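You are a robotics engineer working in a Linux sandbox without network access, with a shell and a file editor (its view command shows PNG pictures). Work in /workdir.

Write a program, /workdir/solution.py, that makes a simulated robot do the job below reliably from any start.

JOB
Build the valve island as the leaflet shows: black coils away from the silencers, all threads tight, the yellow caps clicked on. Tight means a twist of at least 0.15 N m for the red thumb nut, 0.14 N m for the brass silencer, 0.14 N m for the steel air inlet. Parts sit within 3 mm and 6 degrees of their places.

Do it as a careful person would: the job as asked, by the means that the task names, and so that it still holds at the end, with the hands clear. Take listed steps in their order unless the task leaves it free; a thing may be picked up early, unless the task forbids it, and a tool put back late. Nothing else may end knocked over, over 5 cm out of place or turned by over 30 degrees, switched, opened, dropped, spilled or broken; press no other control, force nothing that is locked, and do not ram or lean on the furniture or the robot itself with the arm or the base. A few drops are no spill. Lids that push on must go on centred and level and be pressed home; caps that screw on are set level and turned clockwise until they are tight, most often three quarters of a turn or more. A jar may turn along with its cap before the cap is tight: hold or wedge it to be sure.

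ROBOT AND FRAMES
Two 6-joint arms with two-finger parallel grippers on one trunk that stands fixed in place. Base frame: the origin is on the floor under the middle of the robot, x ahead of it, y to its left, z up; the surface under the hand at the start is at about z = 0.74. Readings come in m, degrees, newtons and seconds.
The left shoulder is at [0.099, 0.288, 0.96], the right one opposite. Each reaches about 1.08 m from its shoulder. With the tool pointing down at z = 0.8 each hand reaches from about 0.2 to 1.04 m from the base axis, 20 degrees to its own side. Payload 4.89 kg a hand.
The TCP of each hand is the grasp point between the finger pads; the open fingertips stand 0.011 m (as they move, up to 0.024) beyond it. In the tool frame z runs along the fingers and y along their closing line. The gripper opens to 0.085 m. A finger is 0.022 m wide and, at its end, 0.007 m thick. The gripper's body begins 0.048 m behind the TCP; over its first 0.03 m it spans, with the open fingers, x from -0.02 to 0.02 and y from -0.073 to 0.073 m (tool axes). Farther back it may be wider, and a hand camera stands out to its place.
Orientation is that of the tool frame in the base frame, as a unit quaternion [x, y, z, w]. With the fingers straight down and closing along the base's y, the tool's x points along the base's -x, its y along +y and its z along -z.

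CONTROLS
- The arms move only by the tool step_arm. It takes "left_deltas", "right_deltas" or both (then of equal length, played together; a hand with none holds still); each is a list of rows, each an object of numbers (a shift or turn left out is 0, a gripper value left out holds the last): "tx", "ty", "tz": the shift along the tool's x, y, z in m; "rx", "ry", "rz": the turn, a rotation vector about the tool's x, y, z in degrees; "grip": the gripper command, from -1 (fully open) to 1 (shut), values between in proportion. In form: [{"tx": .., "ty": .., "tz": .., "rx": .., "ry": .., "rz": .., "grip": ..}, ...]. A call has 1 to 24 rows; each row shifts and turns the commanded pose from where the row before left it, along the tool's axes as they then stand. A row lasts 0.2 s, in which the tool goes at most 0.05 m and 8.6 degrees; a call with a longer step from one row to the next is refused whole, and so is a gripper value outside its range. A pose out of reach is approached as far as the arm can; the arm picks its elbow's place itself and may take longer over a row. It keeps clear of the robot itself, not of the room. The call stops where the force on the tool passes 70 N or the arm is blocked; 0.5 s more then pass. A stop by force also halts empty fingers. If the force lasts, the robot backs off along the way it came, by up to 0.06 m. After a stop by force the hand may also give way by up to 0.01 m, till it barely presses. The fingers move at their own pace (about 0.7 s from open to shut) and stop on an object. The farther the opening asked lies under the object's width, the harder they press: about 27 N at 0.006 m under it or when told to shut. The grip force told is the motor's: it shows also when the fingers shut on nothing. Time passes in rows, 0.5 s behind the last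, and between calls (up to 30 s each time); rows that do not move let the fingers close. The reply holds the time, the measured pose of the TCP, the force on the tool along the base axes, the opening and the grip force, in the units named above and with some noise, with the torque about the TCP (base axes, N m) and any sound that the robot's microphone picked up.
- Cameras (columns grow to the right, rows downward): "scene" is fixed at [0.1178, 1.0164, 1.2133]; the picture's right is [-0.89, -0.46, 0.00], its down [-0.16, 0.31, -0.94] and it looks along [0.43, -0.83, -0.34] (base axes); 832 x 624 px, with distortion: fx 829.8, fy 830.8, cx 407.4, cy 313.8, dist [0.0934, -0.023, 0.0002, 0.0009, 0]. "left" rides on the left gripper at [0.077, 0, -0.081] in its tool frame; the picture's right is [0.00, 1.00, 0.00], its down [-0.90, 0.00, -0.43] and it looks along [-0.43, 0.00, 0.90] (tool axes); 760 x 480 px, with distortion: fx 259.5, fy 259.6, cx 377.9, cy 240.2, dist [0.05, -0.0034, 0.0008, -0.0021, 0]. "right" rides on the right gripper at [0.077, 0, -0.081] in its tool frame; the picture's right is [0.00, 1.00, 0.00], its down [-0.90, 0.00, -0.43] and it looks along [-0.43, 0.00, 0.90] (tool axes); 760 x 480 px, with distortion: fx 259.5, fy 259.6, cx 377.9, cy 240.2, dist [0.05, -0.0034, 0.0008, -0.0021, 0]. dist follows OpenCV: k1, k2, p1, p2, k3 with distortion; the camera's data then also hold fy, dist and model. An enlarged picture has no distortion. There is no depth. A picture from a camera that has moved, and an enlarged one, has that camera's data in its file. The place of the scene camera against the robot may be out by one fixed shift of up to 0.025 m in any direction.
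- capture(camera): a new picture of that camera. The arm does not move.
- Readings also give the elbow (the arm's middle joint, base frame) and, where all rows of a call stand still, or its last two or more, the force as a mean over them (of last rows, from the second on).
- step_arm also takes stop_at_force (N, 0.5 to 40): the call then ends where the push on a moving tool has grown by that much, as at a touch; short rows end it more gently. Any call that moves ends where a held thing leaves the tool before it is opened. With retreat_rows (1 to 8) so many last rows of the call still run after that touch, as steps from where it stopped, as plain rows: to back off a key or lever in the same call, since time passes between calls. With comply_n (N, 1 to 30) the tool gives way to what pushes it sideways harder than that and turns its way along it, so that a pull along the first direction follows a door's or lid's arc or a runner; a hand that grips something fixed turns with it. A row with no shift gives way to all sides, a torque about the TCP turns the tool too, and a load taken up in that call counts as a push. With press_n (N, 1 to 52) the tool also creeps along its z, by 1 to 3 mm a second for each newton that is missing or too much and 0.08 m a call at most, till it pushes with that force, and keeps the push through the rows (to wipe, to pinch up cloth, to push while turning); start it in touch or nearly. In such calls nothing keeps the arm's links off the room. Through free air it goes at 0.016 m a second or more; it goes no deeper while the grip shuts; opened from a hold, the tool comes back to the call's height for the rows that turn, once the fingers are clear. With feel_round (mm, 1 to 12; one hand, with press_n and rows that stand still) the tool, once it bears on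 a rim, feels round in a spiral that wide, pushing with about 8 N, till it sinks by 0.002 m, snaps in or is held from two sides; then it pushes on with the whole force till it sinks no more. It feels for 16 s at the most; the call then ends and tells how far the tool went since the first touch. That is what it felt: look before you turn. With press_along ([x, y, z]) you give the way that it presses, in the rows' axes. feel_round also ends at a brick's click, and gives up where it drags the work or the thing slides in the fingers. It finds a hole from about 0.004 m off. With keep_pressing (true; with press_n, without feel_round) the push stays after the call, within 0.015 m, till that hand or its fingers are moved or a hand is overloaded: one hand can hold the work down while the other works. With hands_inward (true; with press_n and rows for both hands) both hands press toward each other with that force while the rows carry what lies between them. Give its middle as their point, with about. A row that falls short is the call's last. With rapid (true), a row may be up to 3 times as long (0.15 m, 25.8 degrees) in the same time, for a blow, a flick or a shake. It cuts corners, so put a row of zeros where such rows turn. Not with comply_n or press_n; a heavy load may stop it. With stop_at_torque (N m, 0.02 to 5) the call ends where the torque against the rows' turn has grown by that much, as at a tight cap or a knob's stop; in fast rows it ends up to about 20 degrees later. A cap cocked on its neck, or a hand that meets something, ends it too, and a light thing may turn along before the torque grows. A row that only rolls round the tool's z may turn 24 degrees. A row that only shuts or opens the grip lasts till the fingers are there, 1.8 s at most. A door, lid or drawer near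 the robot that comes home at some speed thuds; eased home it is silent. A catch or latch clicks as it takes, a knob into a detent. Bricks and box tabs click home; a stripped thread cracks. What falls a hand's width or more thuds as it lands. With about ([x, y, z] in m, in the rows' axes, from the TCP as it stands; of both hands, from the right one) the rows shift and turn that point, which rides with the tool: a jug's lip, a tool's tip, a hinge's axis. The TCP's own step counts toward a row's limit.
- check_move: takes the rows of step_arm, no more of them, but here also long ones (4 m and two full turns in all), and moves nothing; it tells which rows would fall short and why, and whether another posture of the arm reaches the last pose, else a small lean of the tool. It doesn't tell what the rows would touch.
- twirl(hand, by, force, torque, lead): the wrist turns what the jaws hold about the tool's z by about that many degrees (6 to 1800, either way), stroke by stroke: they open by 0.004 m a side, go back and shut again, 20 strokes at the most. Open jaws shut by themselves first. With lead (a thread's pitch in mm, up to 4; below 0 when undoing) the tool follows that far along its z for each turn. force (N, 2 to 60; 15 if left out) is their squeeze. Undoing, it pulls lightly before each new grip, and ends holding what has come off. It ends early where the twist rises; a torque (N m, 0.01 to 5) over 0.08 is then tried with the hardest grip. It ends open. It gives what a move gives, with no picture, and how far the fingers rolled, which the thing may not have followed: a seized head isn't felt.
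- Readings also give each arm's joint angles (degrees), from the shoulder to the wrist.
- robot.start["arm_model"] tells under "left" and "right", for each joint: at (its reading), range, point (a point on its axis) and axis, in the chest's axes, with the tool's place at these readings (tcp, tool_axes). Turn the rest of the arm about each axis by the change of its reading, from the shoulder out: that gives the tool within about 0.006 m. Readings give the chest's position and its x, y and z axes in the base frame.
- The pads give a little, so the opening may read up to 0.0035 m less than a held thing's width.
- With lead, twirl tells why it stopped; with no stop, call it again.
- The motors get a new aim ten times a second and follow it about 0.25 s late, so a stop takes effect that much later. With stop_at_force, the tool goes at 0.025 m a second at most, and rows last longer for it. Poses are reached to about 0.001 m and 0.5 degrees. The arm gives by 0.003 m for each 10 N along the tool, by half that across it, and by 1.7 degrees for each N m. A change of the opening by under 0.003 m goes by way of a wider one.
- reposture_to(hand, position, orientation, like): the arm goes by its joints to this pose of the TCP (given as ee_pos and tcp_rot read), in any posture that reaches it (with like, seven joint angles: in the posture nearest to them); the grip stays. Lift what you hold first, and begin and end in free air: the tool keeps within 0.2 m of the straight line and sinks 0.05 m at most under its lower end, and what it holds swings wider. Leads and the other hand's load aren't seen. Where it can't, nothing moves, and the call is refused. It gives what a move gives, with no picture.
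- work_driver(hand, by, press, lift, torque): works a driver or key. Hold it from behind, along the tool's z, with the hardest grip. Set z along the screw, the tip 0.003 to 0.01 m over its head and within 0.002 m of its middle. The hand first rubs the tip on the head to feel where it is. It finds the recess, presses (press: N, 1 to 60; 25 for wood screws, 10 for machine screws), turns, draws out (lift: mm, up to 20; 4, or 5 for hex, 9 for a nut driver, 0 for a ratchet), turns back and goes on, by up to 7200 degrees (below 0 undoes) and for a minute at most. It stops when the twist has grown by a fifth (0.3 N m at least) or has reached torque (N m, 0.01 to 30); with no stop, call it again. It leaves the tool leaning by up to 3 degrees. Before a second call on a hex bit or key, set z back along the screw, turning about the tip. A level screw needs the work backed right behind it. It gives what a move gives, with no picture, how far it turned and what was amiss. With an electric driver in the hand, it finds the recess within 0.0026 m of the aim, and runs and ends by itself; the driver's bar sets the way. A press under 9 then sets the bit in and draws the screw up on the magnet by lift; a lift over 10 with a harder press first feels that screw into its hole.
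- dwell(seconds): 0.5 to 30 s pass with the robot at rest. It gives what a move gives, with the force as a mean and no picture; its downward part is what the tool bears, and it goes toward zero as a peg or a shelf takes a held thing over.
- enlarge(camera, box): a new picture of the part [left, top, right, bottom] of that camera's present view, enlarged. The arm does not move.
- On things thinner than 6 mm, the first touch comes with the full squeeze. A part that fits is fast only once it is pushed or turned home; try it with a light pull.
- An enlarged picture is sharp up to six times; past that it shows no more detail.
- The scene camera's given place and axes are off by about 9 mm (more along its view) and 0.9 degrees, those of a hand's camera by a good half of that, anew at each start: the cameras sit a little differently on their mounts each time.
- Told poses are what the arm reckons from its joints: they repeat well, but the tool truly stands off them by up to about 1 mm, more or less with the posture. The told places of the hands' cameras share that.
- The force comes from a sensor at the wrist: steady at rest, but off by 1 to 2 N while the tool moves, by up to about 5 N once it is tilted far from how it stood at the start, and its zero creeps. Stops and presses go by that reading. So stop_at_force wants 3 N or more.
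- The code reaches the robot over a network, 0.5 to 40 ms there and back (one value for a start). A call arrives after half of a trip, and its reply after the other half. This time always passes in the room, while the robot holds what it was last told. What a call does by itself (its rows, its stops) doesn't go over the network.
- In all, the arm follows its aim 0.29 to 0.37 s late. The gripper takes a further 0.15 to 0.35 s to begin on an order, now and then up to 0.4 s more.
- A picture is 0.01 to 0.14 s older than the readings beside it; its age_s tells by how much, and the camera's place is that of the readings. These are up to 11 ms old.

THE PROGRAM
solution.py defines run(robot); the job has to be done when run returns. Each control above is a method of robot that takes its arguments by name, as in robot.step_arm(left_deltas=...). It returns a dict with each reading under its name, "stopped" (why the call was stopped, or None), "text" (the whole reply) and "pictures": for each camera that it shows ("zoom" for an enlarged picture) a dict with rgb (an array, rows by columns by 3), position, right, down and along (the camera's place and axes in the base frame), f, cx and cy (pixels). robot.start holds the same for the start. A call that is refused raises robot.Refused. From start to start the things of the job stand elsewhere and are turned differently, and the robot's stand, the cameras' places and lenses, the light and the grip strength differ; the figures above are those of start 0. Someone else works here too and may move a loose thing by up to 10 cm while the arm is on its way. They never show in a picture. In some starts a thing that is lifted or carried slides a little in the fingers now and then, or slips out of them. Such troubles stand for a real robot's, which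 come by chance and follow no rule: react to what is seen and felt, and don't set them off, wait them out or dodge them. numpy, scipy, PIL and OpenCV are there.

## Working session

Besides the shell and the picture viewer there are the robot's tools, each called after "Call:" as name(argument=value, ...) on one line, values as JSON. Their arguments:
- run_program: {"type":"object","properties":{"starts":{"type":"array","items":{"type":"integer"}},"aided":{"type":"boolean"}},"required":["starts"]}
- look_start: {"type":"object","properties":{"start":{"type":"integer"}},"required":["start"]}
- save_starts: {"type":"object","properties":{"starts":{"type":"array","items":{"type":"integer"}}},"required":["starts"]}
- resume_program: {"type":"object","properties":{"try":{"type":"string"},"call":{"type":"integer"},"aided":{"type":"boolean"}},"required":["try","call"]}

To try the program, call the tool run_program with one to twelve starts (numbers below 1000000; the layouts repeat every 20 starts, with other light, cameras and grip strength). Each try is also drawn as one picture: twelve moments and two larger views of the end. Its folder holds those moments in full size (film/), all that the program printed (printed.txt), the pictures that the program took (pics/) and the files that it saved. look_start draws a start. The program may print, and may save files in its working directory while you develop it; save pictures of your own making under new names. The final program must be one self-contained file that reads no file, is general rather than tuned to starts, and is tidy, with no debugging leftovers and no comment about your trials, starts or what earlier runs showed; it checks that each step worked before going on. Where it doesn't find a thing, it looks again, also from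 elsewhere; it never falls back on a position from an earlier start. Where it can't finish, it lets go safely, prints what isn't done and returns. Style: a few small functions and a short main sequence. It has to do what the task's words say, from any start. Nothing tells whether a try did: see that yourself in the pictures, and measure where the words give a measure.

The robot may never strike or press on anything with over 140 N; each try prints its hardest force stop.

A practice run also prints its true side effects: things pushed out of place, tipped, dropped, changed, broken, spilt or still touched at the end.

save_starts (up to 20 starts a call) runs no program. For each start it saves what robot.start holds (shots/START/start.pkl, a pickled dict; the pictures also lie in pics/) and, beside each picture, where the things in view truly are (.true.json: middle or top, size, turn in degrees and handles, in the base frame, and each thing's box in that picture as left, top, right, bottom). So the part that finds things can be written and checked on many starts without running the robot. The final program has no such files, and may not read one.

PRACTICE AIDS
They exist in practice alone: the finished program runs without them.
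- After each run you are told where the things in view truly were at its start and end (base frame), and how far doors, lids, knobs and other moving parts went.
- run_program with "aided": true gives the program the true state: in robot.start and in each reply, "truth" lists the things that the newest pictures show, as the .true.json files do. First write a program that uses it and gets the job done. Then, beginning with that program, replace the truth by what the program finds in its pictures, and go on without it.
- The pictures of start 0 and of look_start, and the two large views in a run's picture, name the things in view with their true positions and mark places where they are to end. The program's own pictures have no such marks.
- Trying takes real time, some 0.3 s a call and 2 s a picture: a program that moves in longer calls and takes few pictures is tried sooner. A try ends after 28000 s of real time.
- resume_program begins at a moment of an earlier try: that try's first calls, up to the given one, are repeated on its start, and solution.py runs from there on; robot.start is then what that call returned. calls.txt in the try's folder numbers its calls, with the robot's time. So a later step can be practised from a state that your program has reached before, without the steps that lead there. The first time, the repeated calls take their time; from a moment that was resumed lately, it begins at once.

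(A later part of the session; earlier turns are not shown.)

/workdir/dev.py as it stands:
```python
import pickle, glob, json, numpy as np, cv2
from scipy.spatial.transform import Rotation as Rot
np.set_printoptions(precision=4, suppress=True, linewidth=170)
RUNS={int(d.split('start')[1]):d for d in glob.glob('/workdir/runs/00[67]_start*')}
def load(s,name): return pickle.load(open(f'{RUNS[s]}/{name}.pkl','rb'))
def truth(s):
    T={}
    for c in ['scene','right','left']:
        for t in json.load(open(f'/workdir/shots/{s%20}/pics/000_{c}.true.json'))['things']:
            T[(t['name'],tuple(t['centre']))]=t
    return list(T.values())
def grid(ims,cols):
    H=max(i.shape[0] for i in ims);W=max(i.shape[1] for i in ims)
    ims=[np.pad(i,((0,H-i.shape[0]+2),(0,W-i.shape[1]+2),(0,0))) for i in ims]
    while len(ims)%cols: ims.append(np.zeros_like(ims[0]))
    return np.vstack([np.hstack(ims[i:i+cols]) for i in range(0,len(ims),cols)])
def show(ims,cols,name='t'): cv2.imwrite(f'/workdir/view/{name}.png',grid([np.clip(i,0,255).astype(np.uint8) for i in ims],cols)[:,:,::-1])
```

View /workdir/view/t.png

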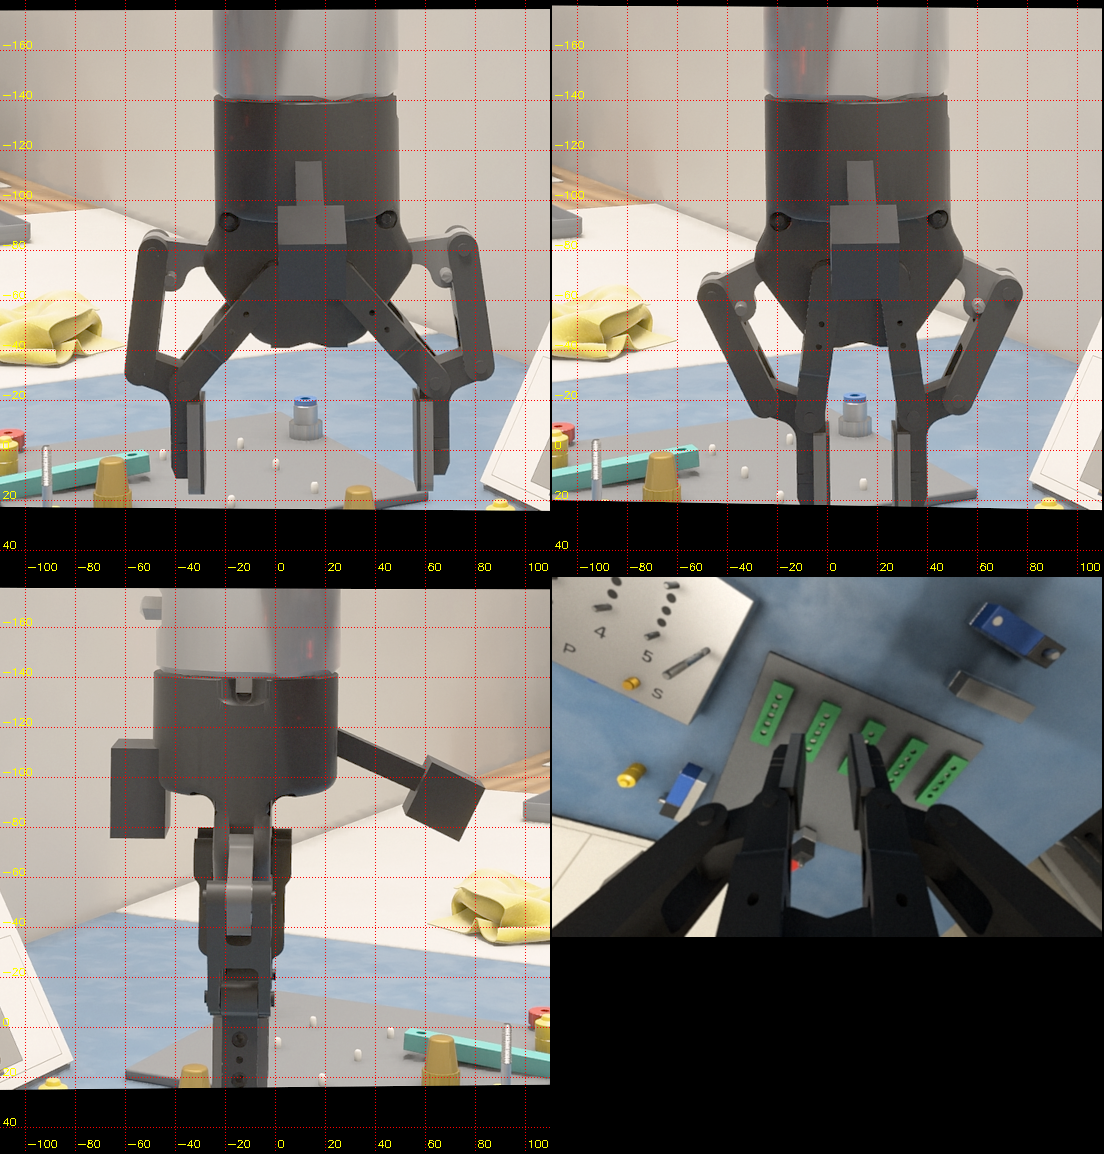

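```bash
cd /workdir
mkdir -p src; cat > src/a_geometry.py <<'EOF'
"""Builds the valve island of the leaflet: fittings, gaskets, blocks, clamp bar, thumb nuts, signal caps.

Every thing is described by a few convex solids. The same description serves to find the thing in the
hand cameras' pictures, to fit its pose there, and to keep the gripper clear of it.
Poses are 4 x 4 matrices in metres; the shapes are written in millimetres.
"""
from dataclasses import dataclass, field
from functools import cached_property, lru_cache
from itertools import product

import cv2
import numpy as np
from numpy.linalg import inv, norm
from scipy.optimize import least_squares
from scipy.spatial import ConvexHull, cKDTree
from scipy.spatial.transform import Rotation

MM = 0.001
TABLE = 0.74
UP = np.array([0.0, 0.0, 1.0])


# ---------------------------------------------------------------- poses

def frame(position=(0, 0, 0), axes=None):
    pose = np.eye(4)
    pose[:3, 3] = position
    if axes is not None:
        pose[:3, :3] = axes
    return pose


def shift(x=0.0, y=0.0, z=0.0):
    return frame((x, y, z))


def spin(vector):
    """Turn by a rotation vector in radians."""
    return frame(axes=cv2.Rodrigues(np.asarray(vector, float))[0])


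def turn(x=0.0, y=0.0, z=0.0):
    """Turn by a rotation vector in degrees."""
    return spin(np.radians([x, y, z]))


def swing(old, new):
    """The smallest turn that takes one direction to another."""
    axis = np.cross(old, new)
    return spin(unit(axis) * np.arctan2(norm(axis), np.dot(old, new)))


def carry(pose, points):
    return np.asarray(points) @ pose[:3, :3].T + pose[:3, 3]


def unit(vectors):
    return vectors / (norm(vectors, axis=-1, keepdims=True) + 1e-12)


def heading(vector):
    return np.degrees(np.arctan2(vector[1], vector[0]))


def angle_between(first, second):
    return np.degrees(Rotation.from_matrix(first[:3, :3].T @ second[:3, :3]).magnitude())


def tilt(pose):
    return np.degrees(np.arccos(np.clip(pose[2, 2], -1, 1)))


def apart(first, second):
    return norm(first[:3, 3] - second[:3, 3])


# ---------------------------------------------------------------- shapes

class Solid:
    """The convex hull of some points, in one paint."""

    def __init__(self, points, paint):
        self.points, self.paint = np.asarray(points, float), paint
        self.hull = ConvexHull(self.points)
        self.planes = np.unique(self.hull.equations.round(6), axis=0)
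        self.middle = self.points.mean(0)
        self.radius = norm(self.points - self.middle, axis=1).max()

    def distance(self, points):
        """Negative inside; never more than the true distance."""
        return (points @ self.planes[:, :3].T + self.planes[:, 3]).max(1)

    def hides(self, eye, points):
        room = -(self.planes[:, :3] @ eye + self.planes[:, 3] + 0.2 * MM)
        rate = (points - eye) @ self.planes[:, :3].T + 1e-12
        enter = np.where(rate < 0, room / rate, 0).max(1)
        return enter < np.where(rate > 0, room / rate, 1).min(1).clip(max=1)

    @cached_property
    def edges(self):
        """Rows of point, direction, the two faces' normals and length, all along the edges."""
        normals, rows = self.hull.equations[:, :3], []
        for face, k in product(range(len(normals)), range(3)):
            other = self.hull.neighbors[face, k]
            if other > face and normals[face] @ normals[other] < 0.9999:
                a, b = self.points[np.delete(self.hull.simplices[face], k)]
                count = int(np.ceil(norm(b - a) / (2.5 * MM)))
                rows += [[*(a + (b - a) * (i + 0.5) / count), *unit(b - a), *normals[face], *normals[other],
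                          norm(b - a) / count] for i in range(count)]
        return np.array(rows)

    @cached_property
    def skin(self):
        """Rows of point and normal, strewn over the faces."""
        a, b, c = self.points[self.hull.simplices].transpose(1, 0, 2)
        areas = np.cumsum(norm(np.cross(b - a, c - a), axis=1) / 2)
        order = np.arange(int(areas[-1] / (3 * MM) ** 2) + 1) + 0.5
        face = np.searchsorted(areas, order / len(order) * areas[-1])
        u, v = np.sqrt(order * 0.7548777 % 1)[:, None], (order * 0.5698403 % 1)[:, None]
        points = a[face] * (1 - u) + b[face] * u * (1 - v) + c[face] * u * v
        return np.hstack([points, self.hull.equations[face, :3]])


def box(x, y, z, paint):
    return Solid(np.array(list(product(x, y, z))) * MM, paint)


def lathe(profile, paint, x=0, y=0):
    """A round solid from (radius, height) pairs."""
    ring = np.exp(2j * np.pi * np.arange(24) / 24) * 1.004
    return Solid(np.array([(x + r * p.real, y + r * p.imag, z) for r, z in profile for p in ring]) * MM, paint)


def disc(radius, x, y, z, paint=None):
    """A round mark or the mouth of a hole."""
    return lathe([(radius, z - 0.05), (radius, z + 0.05)], paint, x, y)


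class Model:
    """Solids that move as one."""

    def __init__(self, solids):
        self.solids = solids
        self.points = np.vstack([s.points for s in solids])
        self.middle = (self.points.min(0) + self.points.max(0)) / 2
        self.radius = norm(self.points - self.middle, axis=1).max()

    @cached_property
    def edges(self):
        return np.vstack([s.edges for s in self.solids])

    @cached_property
    def skin(self):
        return np.vstack([s.skin for s in self.solids])

    @cached_property
    def paints(self):
        return np.concatenate([[s.paint or ""] * len(s.skin) for s in self.solids])

    @cached_property
    def cloud(self):
        return np.vstack([self.edges[:, :3], self.skin[:, :3]])

    def moved(self, pose):
        return Model([Solid(carry(pose, s.points), s.paint) for s in self.solids])

    def seen(self, eye, points):
        rays, seen = unit(points - eye), np.ones(len(points), bool)
        for solid in self.solids:
            near = np.flatnonzero(norm(np.cross(solid.middle - eye, rays), axis=1) < solid.radius)
            seen[near] &= ~solid.hides(eye, points[near])
        return seen

    def outline(self, pose, eye, most=900):
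        """Points on the edges that show from eye, the direction across each, and the length each stands for."""
        eye = carry(inv(pose), eye)
        points, along, left, right, length = np.split(self.edges, [3, 6, 9, 12], axis=1)
        facing = ((eye - points) * left).sum(1) > 0, ((eye - points) * right).sum(1) > 0
        crease = (left * right).sum(1) < 0.75
        keep = np.flatnonzero((facing[0] != facing[1]) | (facing[0] & crease))
        keep = keep[::len(keep) // most + 1]
        keep = keep[self.seen(eye, points[keep])]
        across = unit(np.cross(along[keep], eye - points[keep]))
        return carry(pose, points[keep]), across @ pose[:3, :3].T, length[keep, 0]

    def faces(self, pose, eye, most=250):
        """Points on the painted faces that show from eye, their paints, and how squarely they show."""
        eye = carry(inv(pose), eye)
        facing = (unit(eye - self.skin[:, :3]) * self.skin[:, 3:]).sum(1)
        keep = np.flatnonzero((facing > 0.1) & (self.paints != ""))
        keep = keep[::len(keep) // most + 1]
        keep = keep[self.seen(eye, self.skin[keep, :3])]
        return carry(pose, self.skin[keep, :3]), self.paints[keep], facing[keep]
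EOF
cat > src/b_parts.py <<'EOF'


# ---------------------------------------------------------------- the things of the job

@dataclass(eq=False)
class Kind:
    """A sort of thing. Its own frame has z up and the origin under its middle."""
    name: str
    solids: list
    paint: str                  # the colour that gives it away
    rests: tuple = ()           # turns into the ways it can lie, besides upright
    repeat: int = 360           # it looks the same after this turn about its z; 0 if it is round
    flips: bool = False         # top and bottom are alike

    def __post_init__(self):
        self.model = Model(self.solids)
        self.size = np.ptp(self.model.points, axis=0)

    def resting(self, rest):
        """The pose in which it lies that way, with its middle over the origin."""
        middle = carry(rest, self.model.middle)
        return shift(-middle[0], -middle[1], -carry(rest, self.model.points)[:, 2].min()) @ rest


@dataclass(eq=False)
class Thing:
    kind: Kind
    pose: np.ndarray
    score: float = 0.0

    @property
    def middle(self):
        return carry(self.pose, self.kind.model.middle)

    @property
    def cloud(self):
        return carry(self.pose, self.kind.model.cloud)


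def block(*solids):
    feet = [disc(3.2, 0, y, 0) for y in (-22, 22)]
    return [box((-10, 10), (-36, 36), (0, 12), "metal"), *feet, *solids]


def valve(paint):
    return block(box((-10, 10), (-36, 16), (12, 30), paint), box((-10, 10), (16, 36), (12, 30), "grey"),
                 disc(3.5, 0, -28, 30.5), lathe([(3.5, 30), (3.5, 38), (2.5, 39)], "metal", 0, 26))


STATIONS = (-72, -36, 0, 36, 72)
STUDS = (-110, 110)
NIPPLES = (-72, 0, 72)
NIPPLE_ROW = -62
PLATE = 28
ON_A_SIDE = (turn(y=90), turn(y=-90), turn(y=180))
ROLLED = (turn(x=90), turn(x=180))

PORTS = Model([disc(3.25, x, y, PLATE) for x in STATIONS for y in (-11, 0, 11)])
MANIFOLD = Kind("manifold", [
    box((-125, 125), (-85, 45), (0, PLATE), "metal"), *PORTS.solids,
    *[lathe([(2.5, PLATE), (2.5, PLATE + 13), (1.6, PLATE + 14.5)], None, x, y) for x in STATIONS for y in (-22, 22)],
    *[lathe([(3, PLATE), (3, 88.5), (2, 90)], None, x, 0) for x in STUDS],
    *[lathe([(5, PLATE), (5, PLATE + 8), (4, PLATE + 10)], "brass", x, NIPPLE_ROW) for x in NIPPLES]], "metal")
GASKET_MAT = Kind("gasket mat", [box((-110, 110), (-125, 125), (0, 8), "grey")], "grey")
PEG_MAT = Kind("peg mat", [
    box((-130, 130), (-115, 115), (0, 8), "grey"),
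    *[lathe([(2.5, 8), (2.5, 13), (1.5, 15)], None, x, y) for x in (-55, 5, 65) for y in (-32, 28, 88)]], "grey")
LEAFLET = Kind("leaflet", [Solid(np.array([(x, y, z) for x, z in ((0, 0), (170, 245), (170, 0))
                                           for y in (-212, 212)]) * MM, "grey")], "grey")

GASKET = Kind("gasket", [box((-10, 10), (-36, 36), (0, 5), "green"),
                         *[disc(3.2, 0, y, 5) for y in (-22, -11, 0, 11, 22)]], "green", (), 180, True)
RED_VALVE = Kind("red valve", valve("red"), "red", ON_A_SIDE)
BLUE_VALVE = Kind("blue valve", valve("blue"), "blue", ON_A_SIDE)
BLANK = Kind("blanking block", block(box((-10, 10), (-36, 36), (12, 30), "grey")), "pale", ON_A_SIDE, 180)
BAR = Kind("clamp bar", [box((-7, 7), (-120, 120), (0, 12), "teal"),
                         *[disc(3.6, 0, y, z) for y in STUDS for z in (0, 12)]], "teal", ON_A_SIDE[:1], 180, True)
SILENCER = Kind("silencer", [lathe([(11, 0), (11, 11)], "brass"), lathe([(9.5, 11), (7, 34)], "brass"),
                             disc(5, 0, 0, 0)], "brass", ROLLED, 0)
INLET = Kind("air inlet", [lathe([(11, 0), (11, 11)], "metal"), lathe([(8, 11), (8, 27)], "metal"),
                           lathe([(7.5, 27), (7.5, 31)], "blue"), disc(3.5, 0, 0, 31), disc(5, 0, 0, 0)],
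             "blue", ROLLED, 0)
NUT = Kind("thumb nut", [lathe([(12, 0), (12, 11)], "red"), disc(3.3, 0, 0, 11), disc(3.3, 0, 0, 0)],
           "red", (turn(x=30), turn(x=60), turn(x=90)), 0, True)
CAP = Kind("signal cap", [lathe([(9, 0), (9, 20)], "yellow"), lathe([(4.5, 20), (4.5, 25)], "yellow"),
                          disc(3.6, 0, 0, 0)], "yellow", ROLLED, 0)
LOOSE = (GASKET, RED_VALVE, BLUE_VALVE, BAR, SILENCER, CAP, NUT, INLET, BLANK)


# ---------------------------------------------------------------- the gripper

WIDE_OPEN = 0.085


def fingertip(opening):
    """How far the fingertips stand beyond the TCP at this opening."""
    return np.sqrt(0.0575 ** 2 - (opening / 2 - 0.0057) ** 2) - 0.033


@lru_cache(maxsize=None)
def fingers(opening_mm):
    """Fingers, links and palm in the tool frame."""
    gap, tip = opening_mm / 2, fingertip(opening_mm * MM) / MM
    outlines = [(11, [(gap, tip), (gap + 7.5, tip), (gap + 7.5, tip - 38), (gap, tip - 38)]),
                (11, [(gap, tip - 6), (gap + 12, tip - 6), (gap + 14, tip - 9), (gap + 14, tip - 38), (gap, tip - 38)]),
                (14, [(gap, tip - 33), (gap + 14, tip - 33), (gap + 33, tip - 38), (gap + 33, tip - 50),
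                      (66, -58), (66, -88), (10, -80)]),
                (20, [(gap, tip - 52), (gap + 12, tip - 52), (22, -80), (6, -80)]),
                (20, [(0, -48), (24, -48), (42, -75), (42, -92), (0, -92)])]
    return [Solid(np.array([(x, side * y, z) for x in (-half, half) for y, z in outline]) * MM, None)
            for half, outline in outlines for side in (-1, 1)]


WRIST = [lathe([(38, -90), (45, -180), (62, -200), (62, -300)], None),
         box((30, 100), (-15, 15), (-118, -72), None), box((-55, -30), (-20, 20), (-116, -74), None)]
EOF
cat > src/c_vision.py <<'EOF'


# ---------------------------------------------------------------- pictures

TABLE_BLUE = np.array([0.83, 1.0, 1.187])
FREE = np.array([0.02, 0.02, 0.01, 0.3, 0.3, 0.3])      # how far a fit may shift (m) and turn (rad) a thing
FLAT = np.array([0.02, 0.02, 1e-5, 1e-5, 1e-5, 0.3])


def ramp(values, low, high):
    return np.clip((values - low) / (high - low), 0, 1)


def paint_match(rgb, paint):
    """From 0 to 1: how well white-balanced colours agree with a paint."""
    mean = rgb.mean(-1) + 4
    red, blue = (rgb[..., 0] - rgb[..., 1]) / mean, (rgb[..., 2] - rgb[..., 1]) / mean
    if paint == "red":
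        return ramp(red + blue, 0.1, 0.3) * ramp(red, 0.1, 0.25)
    if paint == "blue":
        return ramp(0.524 * red + 0.476 * blue, 0.035, 0.075) * ramp(blue - red, 0.15, 0.3)
    if paint in ("green", "teal"):
        greener = ramp(blue / np.minimum(red, -0.01), 0.35, 0.55)
        return ramp(-red, 0.22, 0.36) * ramp(-blue, -0.1, 0) * (greener if paint == "green" else 1 - greener)
    if paint in ("yellow", "brass"):
        browner = ramp(-red / np.minimum(blue, -0.01), 0.3, 0.5)
        warm = ramp(-blue, 0.15, 0.35) * ramp(red, -0.1, 0) * ramp(red + blue, 0.3, 0.1)
        return warm * (0.6 + 0.4 * (browner if paint == "brass" else 1 - browner))
    tint = ramp(abs(red + blue), 0.16, 0.08)
    return tint * ramp(abs(blue - red), *((0.6, 0.45) if paint == "metal" else (0.25, 0.13)))


class View:
    """A picture with its pinhole camera; clear marks the pixels that are not covered by the gripper."""

    def __init__(self, rgb, clear, pose, focal, centre):
        self.rgb, self.clear, self.pose, self.focal, self.centre = rgb, clear, pose, focal, np.array(centre)

    @property
    def eye(self):
        return self.pose[:3, 3]

    def project(self, points):
        seen = (points - self.eye) @ self.pose[:3, :3]
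        return seen[..., :2] / np.maximum(seen[..., 2:], 1e-3) * self.focal + self.centre

    def cast(self, pixels, height):
        """Where the rays of these pixels reach that height."""
        flat = (np.asarray(pixels, float) - self.centre) / self.focal
        rays = flat @ self.pose[:3, :2].T + self.pose[:3, 2]
        return self.eye + rays * (height - self.eye[2]) / rays[..., 2:]

    def pixel_size(self, point):
        return (point - self.eye) @ self.pose[:3, 2] / self.focal

    def sample(self, image, points):
        pixels = self.project(points).astype(np.float32).reshape(len(points), -1, 2)
        return cv2.remap(image, pixels, None, cv2.INTER_LINEAR).reshape(points.shape[:-1] + image.shape[2:])

    def shows(self, points):
        return self.sample(self.clear, points) == 255

    def colours(self, points):
        return self.sample(self.rgb, points)

    def cover(self, mask, solids, pose, value, margin):
        """Draws the solids' silhouettes into the mask, wider by the margin (pixels)."""
        for solid in solids:
            outline = cv2.convexHull(self.project(carry(pose, solid.points)).clip(-9999, 9999).astype(np.int32))
            cv2.fillConvexPoly(mask, outline, value)
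            cv2.polylines(mask, [outline], True, value, 2 * margin + 1)

    def edge_offsets(self, points, across, reach):
        """For each point, how far across lies the likeliest edge, and how plain it is (0 to 1)."""
        pixel = self.pixel_size(points.mean(0))
        steps = np.arange(-int(reach / pixel) - 3, int(reach / pixel) + 4) * pixel
        colours = self.colours(points[:, None] + across[:, None] * steps[:, None])
        slope = norm(colours[:, 2:] - colours[:, :-2], axis=2) / (colours.mean((1, 2))[:, None] + 30)
        before, here, after, steps = slope[:, :-2], slope[:, 1:-1], slope[:, 2:], steps[2:-2]
        plain = here ** 2 / (here ** 2 + 0.08 ** 2) * (here >= before) * (here > after)
        best = (plain * here ** 0.3 * np.exp(-(steps / max(reach, pixel)) ** 2)).argmax(1)
        before, here, after, plain = (a[np.arange(len(best)), best] for a in (before, here, after, plain))
        between = 0.5 * (after - before) / np.maximum(2 * here - before - after, 1e-6)
        return steps[best] + between.clip(-0.5, 0.5) * pixel, plain


def refine(model, pose, views, freedom=FREE, reach=0.004, axes=np.eye(3)):
    """Moves the pose till the model's edges lie on those in the views. Freedom is along and about the axes."""
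    moved = np.zeros(6)
    for reach in np.geomspace(reach, 0.0006, 8):
        middle, rows, offsets, weights = carry(pose, model.middle), [], [], []
        for view in views:
            points, across, length = model.outline(pose, view.eye)
            offset, plain = view.edge_offsets(points, across, reach)
            rows.append(np.hstack([across @ axes, np.cross(points - middle, across) @ axes]))
            offsets.append(offset)
            weights.append(plain * view.shows(points) * length / 0.01 / (view.pixel_size(middle) + reach / 4) ** 2)
        rows, offsets, weights, step = np.vstack(rows), np.hstack(offsets), np.hstack(weights), np.zeros(6)
        for _ in range(4):
            weighted = rows.T * weights / (1 + ((offsets - rows @ step) / (reach / 2)) ** 2) ** 2
            step = np.linalg.solve(weighted @ rows + np.diag(freedom ** -2), weighted @ offsets - moved / freedom ** 2)
        moved += step
        pose = frame(middle + axes @ step[:3]) @ spin(axes @ step[3:]) @ frame(-middle) @ pose
    return pose


def agreement(model, pose, view):
    """From 0 to 1: how well edges and colours bear the pose out; and the share of the model that is in view."""
    points, across, length = model.outline(pose, view.eye)
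    shown = length * view.shows(points)
    if shown.sum() < 0.15 * length.sum():
        return 0.0, 0.0
    slack = max(0.7 * MM, view.pixel_size(points.mean(0)))
    offset, plain = view.edge_offsets(points, across, slack)
    edges = np.average(plain * np.exp(-0.5 * (offset / slack) ** 2), weights=shown)
    points, paints, facing = model.faces(pose, view.eye)
    colours, facing = view.colours(points), facing * view.shows(points) + 1e-6
    matches = [np.average(paint_match(colours[paints == p], p), weights=facing[paints == p]) for p in set(paints)]
    return edges * np.mean(matches), shown.sum() / length.sum()


def score(model, pose, views):
    values, shares = np.transpose([agreement(model, pose, view) for view in views])
    return values @ shares / max(shares.sum(), 0.7)


class TopView(View):
    """Views redrawn as seen straight down from eye, true at one height; where they overlap, the first wins."""

    def __init__(self, views, eye, middle, half, pixel):
        size, focal = int(2 * half / pixel), (eye[2] - middle[2]) / pixel
        centre = size / 2 + (eye - middle)[:2] * (1, -1) / pixel
        super().__init__(np.zeros((size, size, 3), np.float32), np.zeros((size, size), np.uint8),
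                         frame(eye, np.diag([1.0, -1.0, -1.0])), focal, centre)
        ground = self.cast(np.dstack(np.meshgrid(np.arange(size), np.arange(size))), middle[2])
        self.pixel, self.maps = pixel, {}
        source = np.zeros((size, size), np.uint8)
        for number, view in enumerate(views, 1):
            new = view.shows(ground) & (source == 0)
            smooth = cv2.GaussianBlur(view.rgb, (0, 0), 0.4 * pixel / view.pixel_size(middle).clip(0.1 * MM))
            self.rgb[new], source[new] = view.sample(smooth, ground)[new], number
        self.clear[(source > 0) & (cv2.morphologyEx(source, cv2.MORPH_GRADIENT, np.ones((3, 3))) == 0)] = 255

    def map(self, key):
        """For a paint, where it is; for a number, where edges cross that eighth of a half turn."""
        if key not in self.maps:
            if isinstance(key, str):
                found = paint_match(self.rgb, key)
            else:
                c, s = np.float32([np.cos(key * np.pi / 8), np.sin(key * np.pi / 8)])
                dx, dy = cv2.Sobel(self.rgb, -1, 1, 0), cv2.Sobel(self.rgb, -1, 0, 1)
                slope = (norm(c * dx + s * dy, axis=2) - norm(c * dy - s * dx, axis=2)).clip(0)
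                found = cv2.GaussianBlur(slope / (slope + 0.5 * self.rgb.mean(2) + 15) * (self.clear > 0), (0, 0), 0.9)
            self.maps[key] = found.astype(np.float32) * (self.clear > 0)
        return self.maps[key]

    def tally(self, keys, points, weights, reach):
        """The weighted mean of the points' maps, for every shift of the points by up to reach pixels."""
        total = np.zeros((2 * reach + 1, 2 * reach + 1), np.float32)
        corners = self.project(points).round().astype(int).clip(reach, len(self.clear) - reach - 1) - reach
        for key, (u, v), weight in zip(keys, corners, np.float32(weights / weights.sum())):
            total += weight * self.map(key)[v:v + len(total), u:u + len(total)]
        return total

    def best_shift(self, model, pose, reach):
        """The pose slid by up to reach to where it agrees best, and a measure of that."""
        reach = int(reach / self.pixel)
        points, across, length = model.outline(pose, self.eye, 200)
        ways = self.project(points + across * MM) - self.project(points)
        eighths = np.round(np.arctan2(ways[:, 1], ways[:, 0]) / np.pi * 8).astype(int) % 8
        total = self.tally(eighths.tolist(), points, length, reach)
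        points, paints, facing = model.faces(pose, self.eye, 60)
        share = {paint: facing[paints == paint].sum() for paint in set(paints)}
        total *= self.tally(paints.tolist(), points, facing / [share[paint] for paint in paints], reach)
        v, u = np.unravel_index(total.argmax(), total.shape)
        return total[v, u], shift((u - reach) * self.pixel, (reach - v) * self.pixel) @ pose


def search(kind, spot, reach, views, yaws=(-180, 180)):
    """The best match for a thing of this kind that lies within reach of the spot, on the spot's level."""
    big = kind.model.radius > 0.1
    pixel = (2 if big else 1) * MM
    eye = views[0].eye if kind in LOOSE else spot + 30 * UP
    level = spot + UP * kind.solids[0].points[:, 2].max() * (kind is not LEAFLET)
    top = TopView(views, eye, level, reach + kind.model.radius * 1.2 + 0.01, pixel)
    guesses = []
    for rest in (np.eye(4), *kind.rests):
        span = kind.repeat if tilt(rest) % 180 < 1 else 360
        turns = np.arange(yaws[0], min(yaws[1], yaws[0] + span + 0.1), np.degrees(3.5 * pixel / kind.model.radius))
        guesses.append(max((top.best_shift(kind.model, frame(spot) @ turn(z=yaw) @ kind.resting(rest), reach)
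                            for yaw in turns), key=lambda guess: guess[0]))
    things = []
    for measure, pose in guesses:
        if measure >= 0.6 * max(guess[0] for guess in guesses):
            near = [view for view in views if view.shows(carry(pose, kind.model.edges[::9, :3])).mean() > 0.2]
            pose = refine(kind.model, pose, near or views, RESTING if kind in LOOSE else FLAT, 4 * pixel)
            things.append(Thing(kind, pose, score(kind.model, pose, near or views)))
    return max(things, key=lambda thing: thing.score)


RESTING = np.array([0.02, 0.02, 0.002, 0.1, 0.1, 0.3])
EOF
cat > build.sh <<'EOF'
#!/bin/bash
cd /workdir; cat src/[a-y]_*.py > core.py
EOF
chmod +x build.sh; ./build.sh
cat >> dev.py <<'EOF'

def overlay(view, items, centre=None, half=None, size=300):
    """items: (model,pose); crop around centre"""
    im=np.clip(view.rgb,0,255).astype(np.uint8); k=1; o=np.zeros(2)
    if centre is not None:
        c=view.project(np.array(centre)); h=half/view.pixel_size(np.array(centre)); k=size/(2*h); o=c-h
        im=cv2.warpAffine(im,np.array([[k,0,-k*o[0]],[0,k,-k*o[1]]]),(size,size),flags=cv2.INTER_CUBIC)
    im=np.ascontiguousarray(im)
    for m,T in items:
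        P,_,_=m.outline(T,view.eye,3000)
        for (u,v),s in zip((view.project(P)-o)*k,view.shows(P)):
            if 0<=u<im.shape[1]-1 and 0<=v<im.shape[0]-1: im[int(round(v)),int(round(u))]=(0,255,0) if s else (255,0,255)
    return im
EOF
cat > t1.py <<'EOF'
from dev import *
from core import *
import time,sys
def mk(pic,gain=None):
    C=np.column_stack([pic['right'],pic['down'],pic['along']]); C=Rot.from_matrix(C).as_matrix()
    rgb=cv2.GaussianBlur(pic['rgb'].astype(np.float32),(0,0),0.8)
    px=rgb[::4,::4].reshape(-1,3)+1; blue=px[(px[:,2]>1.25*px[:,0])&(px[:,2]<1.9*px[:,0])]
    rgb*=np.float32(TABLE_BLUE/np.median(blue/blue[:,1:2],0))
    told=frame(pic['tcp'][0],C)
    v=View(rgb,np.full(rgb.shape[:2],255,np.uint8),told@MOUNT,pic['f'],(pic['cx'],pic['cy'])); v.told=told
    v.cover(v.clear,fingers(85),frame(*pic['tcp']),0,6)
    return v
MOUNT=frame(np.array([[0,1,0],[-0.903,0,-0.43],[-0.43,0,0.903]])@[0.077,0,-0.081])
def calib(s,side,man,ims=None):
    ov=[mk(load(s,f'o_{side}{i}')) for i in range(4)]
    cs=[mk(load(s,f'c_{side}{i}')) for i in range(4)]
    cs+=[v for v in ov if v.shows(carry(man,PORTS.points[::48])).all()]
    obs=[]; D=np.array([s.middle for s in PORTS.solids])
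    for v in cs:
        y=heading(man[:,0])
        t=search(MANIFOLD,carry(man,MANIFOLD.model.middle*[1,1,0]),0.03,[v],(y-4,y+4))
        T=refine(MANIFOLD.model,t.pose,[v],np.array([.02,.02,.02,.02,.02,.3]),0.005)
        T=refine(PORTS,T,[v],np.array([.02,.02,.02,.02,.02,.3]),0.0015)
        obs.append((v,v.project(carry(T,D)),v.shows(carry(T,D)),score(MANIFOLD.model,T,[v])))
        if ims is not None: ims.append(overlay(v,[(MANIFOLD.model,T)]))
    def un(x): return MOUNT@frame(x[:3])@spin(x[3:6]), man@frame(x[6:9])@spin([0,0,x[9]])
    def res(x):
        m,T=un(x); out=[]
        for v,uv,ok,_ in obs:
            v.pose=v.told@m; out.append(((v.project(carry(T,D))-uv)*v.pixel_size(T[:3,3]))[ok].ravel()/0.0002)
        return np.concatenate(out+[x[3:6]/0.004,x[8:9]/0.0003])
    r=least_squares(res,np.zeros(10),loss='soft_l1',x_scale=0.01)
    m,T=un(r.x)
    for v in ov: v.pose=v.told@m
    return m,T,ov,r,[o[3] for o in obs]
if __name__=='__main__':
  out={}
  for s in sorted(RUNS):
    t0=time.time()
    tm=[t for t in truth(s) if 'manifold' in t['name']][0]; Tm=frame(tm['centre'][:2]+[0.74])@turn(z=tm['yaw'])@shift(0,0.026)
    best=[]
    for side,sg in (('left',1),('right',-1)):
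        ov=[mk(load(s,f'o_{side}{i}')) for i in (3,2,0,1)]
        best.append(search(MANIFOLD,np.array([0.65,sg*0.1,0.74]),0.25,ov))
    man=max(best,key=lambda t:t.score)
    o=f'{s} {best[0].score:.2f} {best[1].score:.2f} err {apart(man.pose,Tm)*1e3:.0f} {angle_between(man.pose,Tm):.0f} t={time.time()-t0:.1f}'
    for side in ('left','right'):
        ims=[]
        m,T,ov,r,sc=calib(s,side,man.pose,ims); out[s,side]=(m,T)
        o+=f' | {np.round((inv(Tm)@T)[:3,3]*1e3,1)} {heading((inv(Tm)@T)[:,0]):.2f} rms {np.std(r.fun)*0.2:.2f} min {min(sc):.2f}'
    print(o,f'{time.time()-t0:.1f}')
  pickle.dump(out,open('calibs.pkl','wb')); show(ims[:4],2)
EOF
python3 t1.py
```

```text
0 0.25 0.09 err 9 0 t=3.0 | [-0.8 -9.2 -0.2] -0.94 rms 2.39 min 0.22 | [ 11.6  -2.5 -20.6] -26.45 rms 2.83 min 0.24 4.6
2 0.19 0.14 err 3 1 t=3.1 | [ -2.2 -10.4  95.9] 8.68 rms 6.07 min 0.19 | [-2.4 -5.  -0.9] 0.65 rms 1.41 min 0.12 5.0
3 0.21 0.30 err 5 0 t=2.9 | [ 4.3 -6.3 -2.2] -1.57 rms 2.98 min 0.15 | [  1.5  -5.6 -21. ] -0.99 rms 2.79 min 0.24 4.7
4 0.19 0.28 err 13 1 t=3.2 | [-0.4 -5.5 76.3] 0.83 rms 5.51 min 0.20 | [ -0.9   0.  -26.5] 0.67 rms 1.52 min 0.21 5.0
5 0.30 0.21 err 2 0 t=3.0 | [ 0.8 -4.   6.2] -0.78 rms 2.63 min 0.22 | [-3.2  0.7 -0.2] -1.41 rms 2.61 min 0.07 4.7
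6 0.08 0.19 err 8 0 t=3.0 | [-1.1 -3.3  0.6] -0.83 rms 2.27 min 0.24 | [  0.6  -2.1 -18.5] -3.11 rms 2.71 min 0.12 4.6
7 0.15 0.16 err 11 0 t=3.2 | [-0.7 -0.4 -0.3] 1.53 rms 0.31 min 0.22 | [-0.8 -5.   3.3] -0.22 rms 2.02 min 0.16 4.8
8 0.17 0.32 err 11 1 t=3.0 | [ 5.7 -2.2 -6.6] -11.40 rms 1.66 min 0.14 | [  0.3  -0.9 -24.8] -0.06 rms 2.00 min 0.23 4.6
9 0.19 0.07 err 4 1 t=3.2 | [-0.9 -2.6  0.1] 2.15 rms 2.07 min 0.12 | [ 3.6 -5.9 16.9] -16.89 rms 3.03 min 0.26 4.8
10 0.33 0.07 err 17 0 t=3.0 | [-0.4 -0.3  0.8] -0.10 rms 1.71 min 0.23 | [ 0.8 -6.2  0.1] -0.86 rms 3.50 min 0.23 4.7
11 0.29 0.35 err 7 1 t=2.8 | [ 0.1 -3.6  4. ] 0.82 rms 1.39 min 0.12 | [ 0.7  0.1 -0. ] -0.52 rms 0.46 min 0.22 4.3
12 0.27 0.20 err 12 0 t=2.9 | [-3.9 -3.4 -2.1] 1.44 rms 2.66 min 0.24 | [ 1.2 -3.9  3.9] -0.36 rms 2.28 min 0.14 4.7
13 0.21 0.32 err 15 0 t=2.9 | [ 2.4 -3.1 -5. ] -0.89 rms 2.11 min 0.14 | [ 1.  -5.8 -1.4] 0.00 rms 2.46 min 0.22 4.3
14 0.22 0.33 err 2 0 t=2.9 | [ 1.3 -6.2 74.2] -0.84 rms 6.66 min 0.21 | [ 5.  -6.1 -0.2] 0.36 rms 4.73 min 0.25 4.8
16 0.16 0.08 err 2 0 t=3.1 | [  4.7  -5.2 -11.7] -5.64 rms 3.06 min 0.17 | [ 2.5 -6.9 15.9] 2.55 rms 3.27 min 0.20 4.8
17 0.26 0.30 err 17 0 t=2.9 | [-1.  -2.6  8.6] 0.02 rms 1.38 min 0.11 | [ 1.3 -3.5  0.2] -0.30 rms 2.88 min 0.22 4.2
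```

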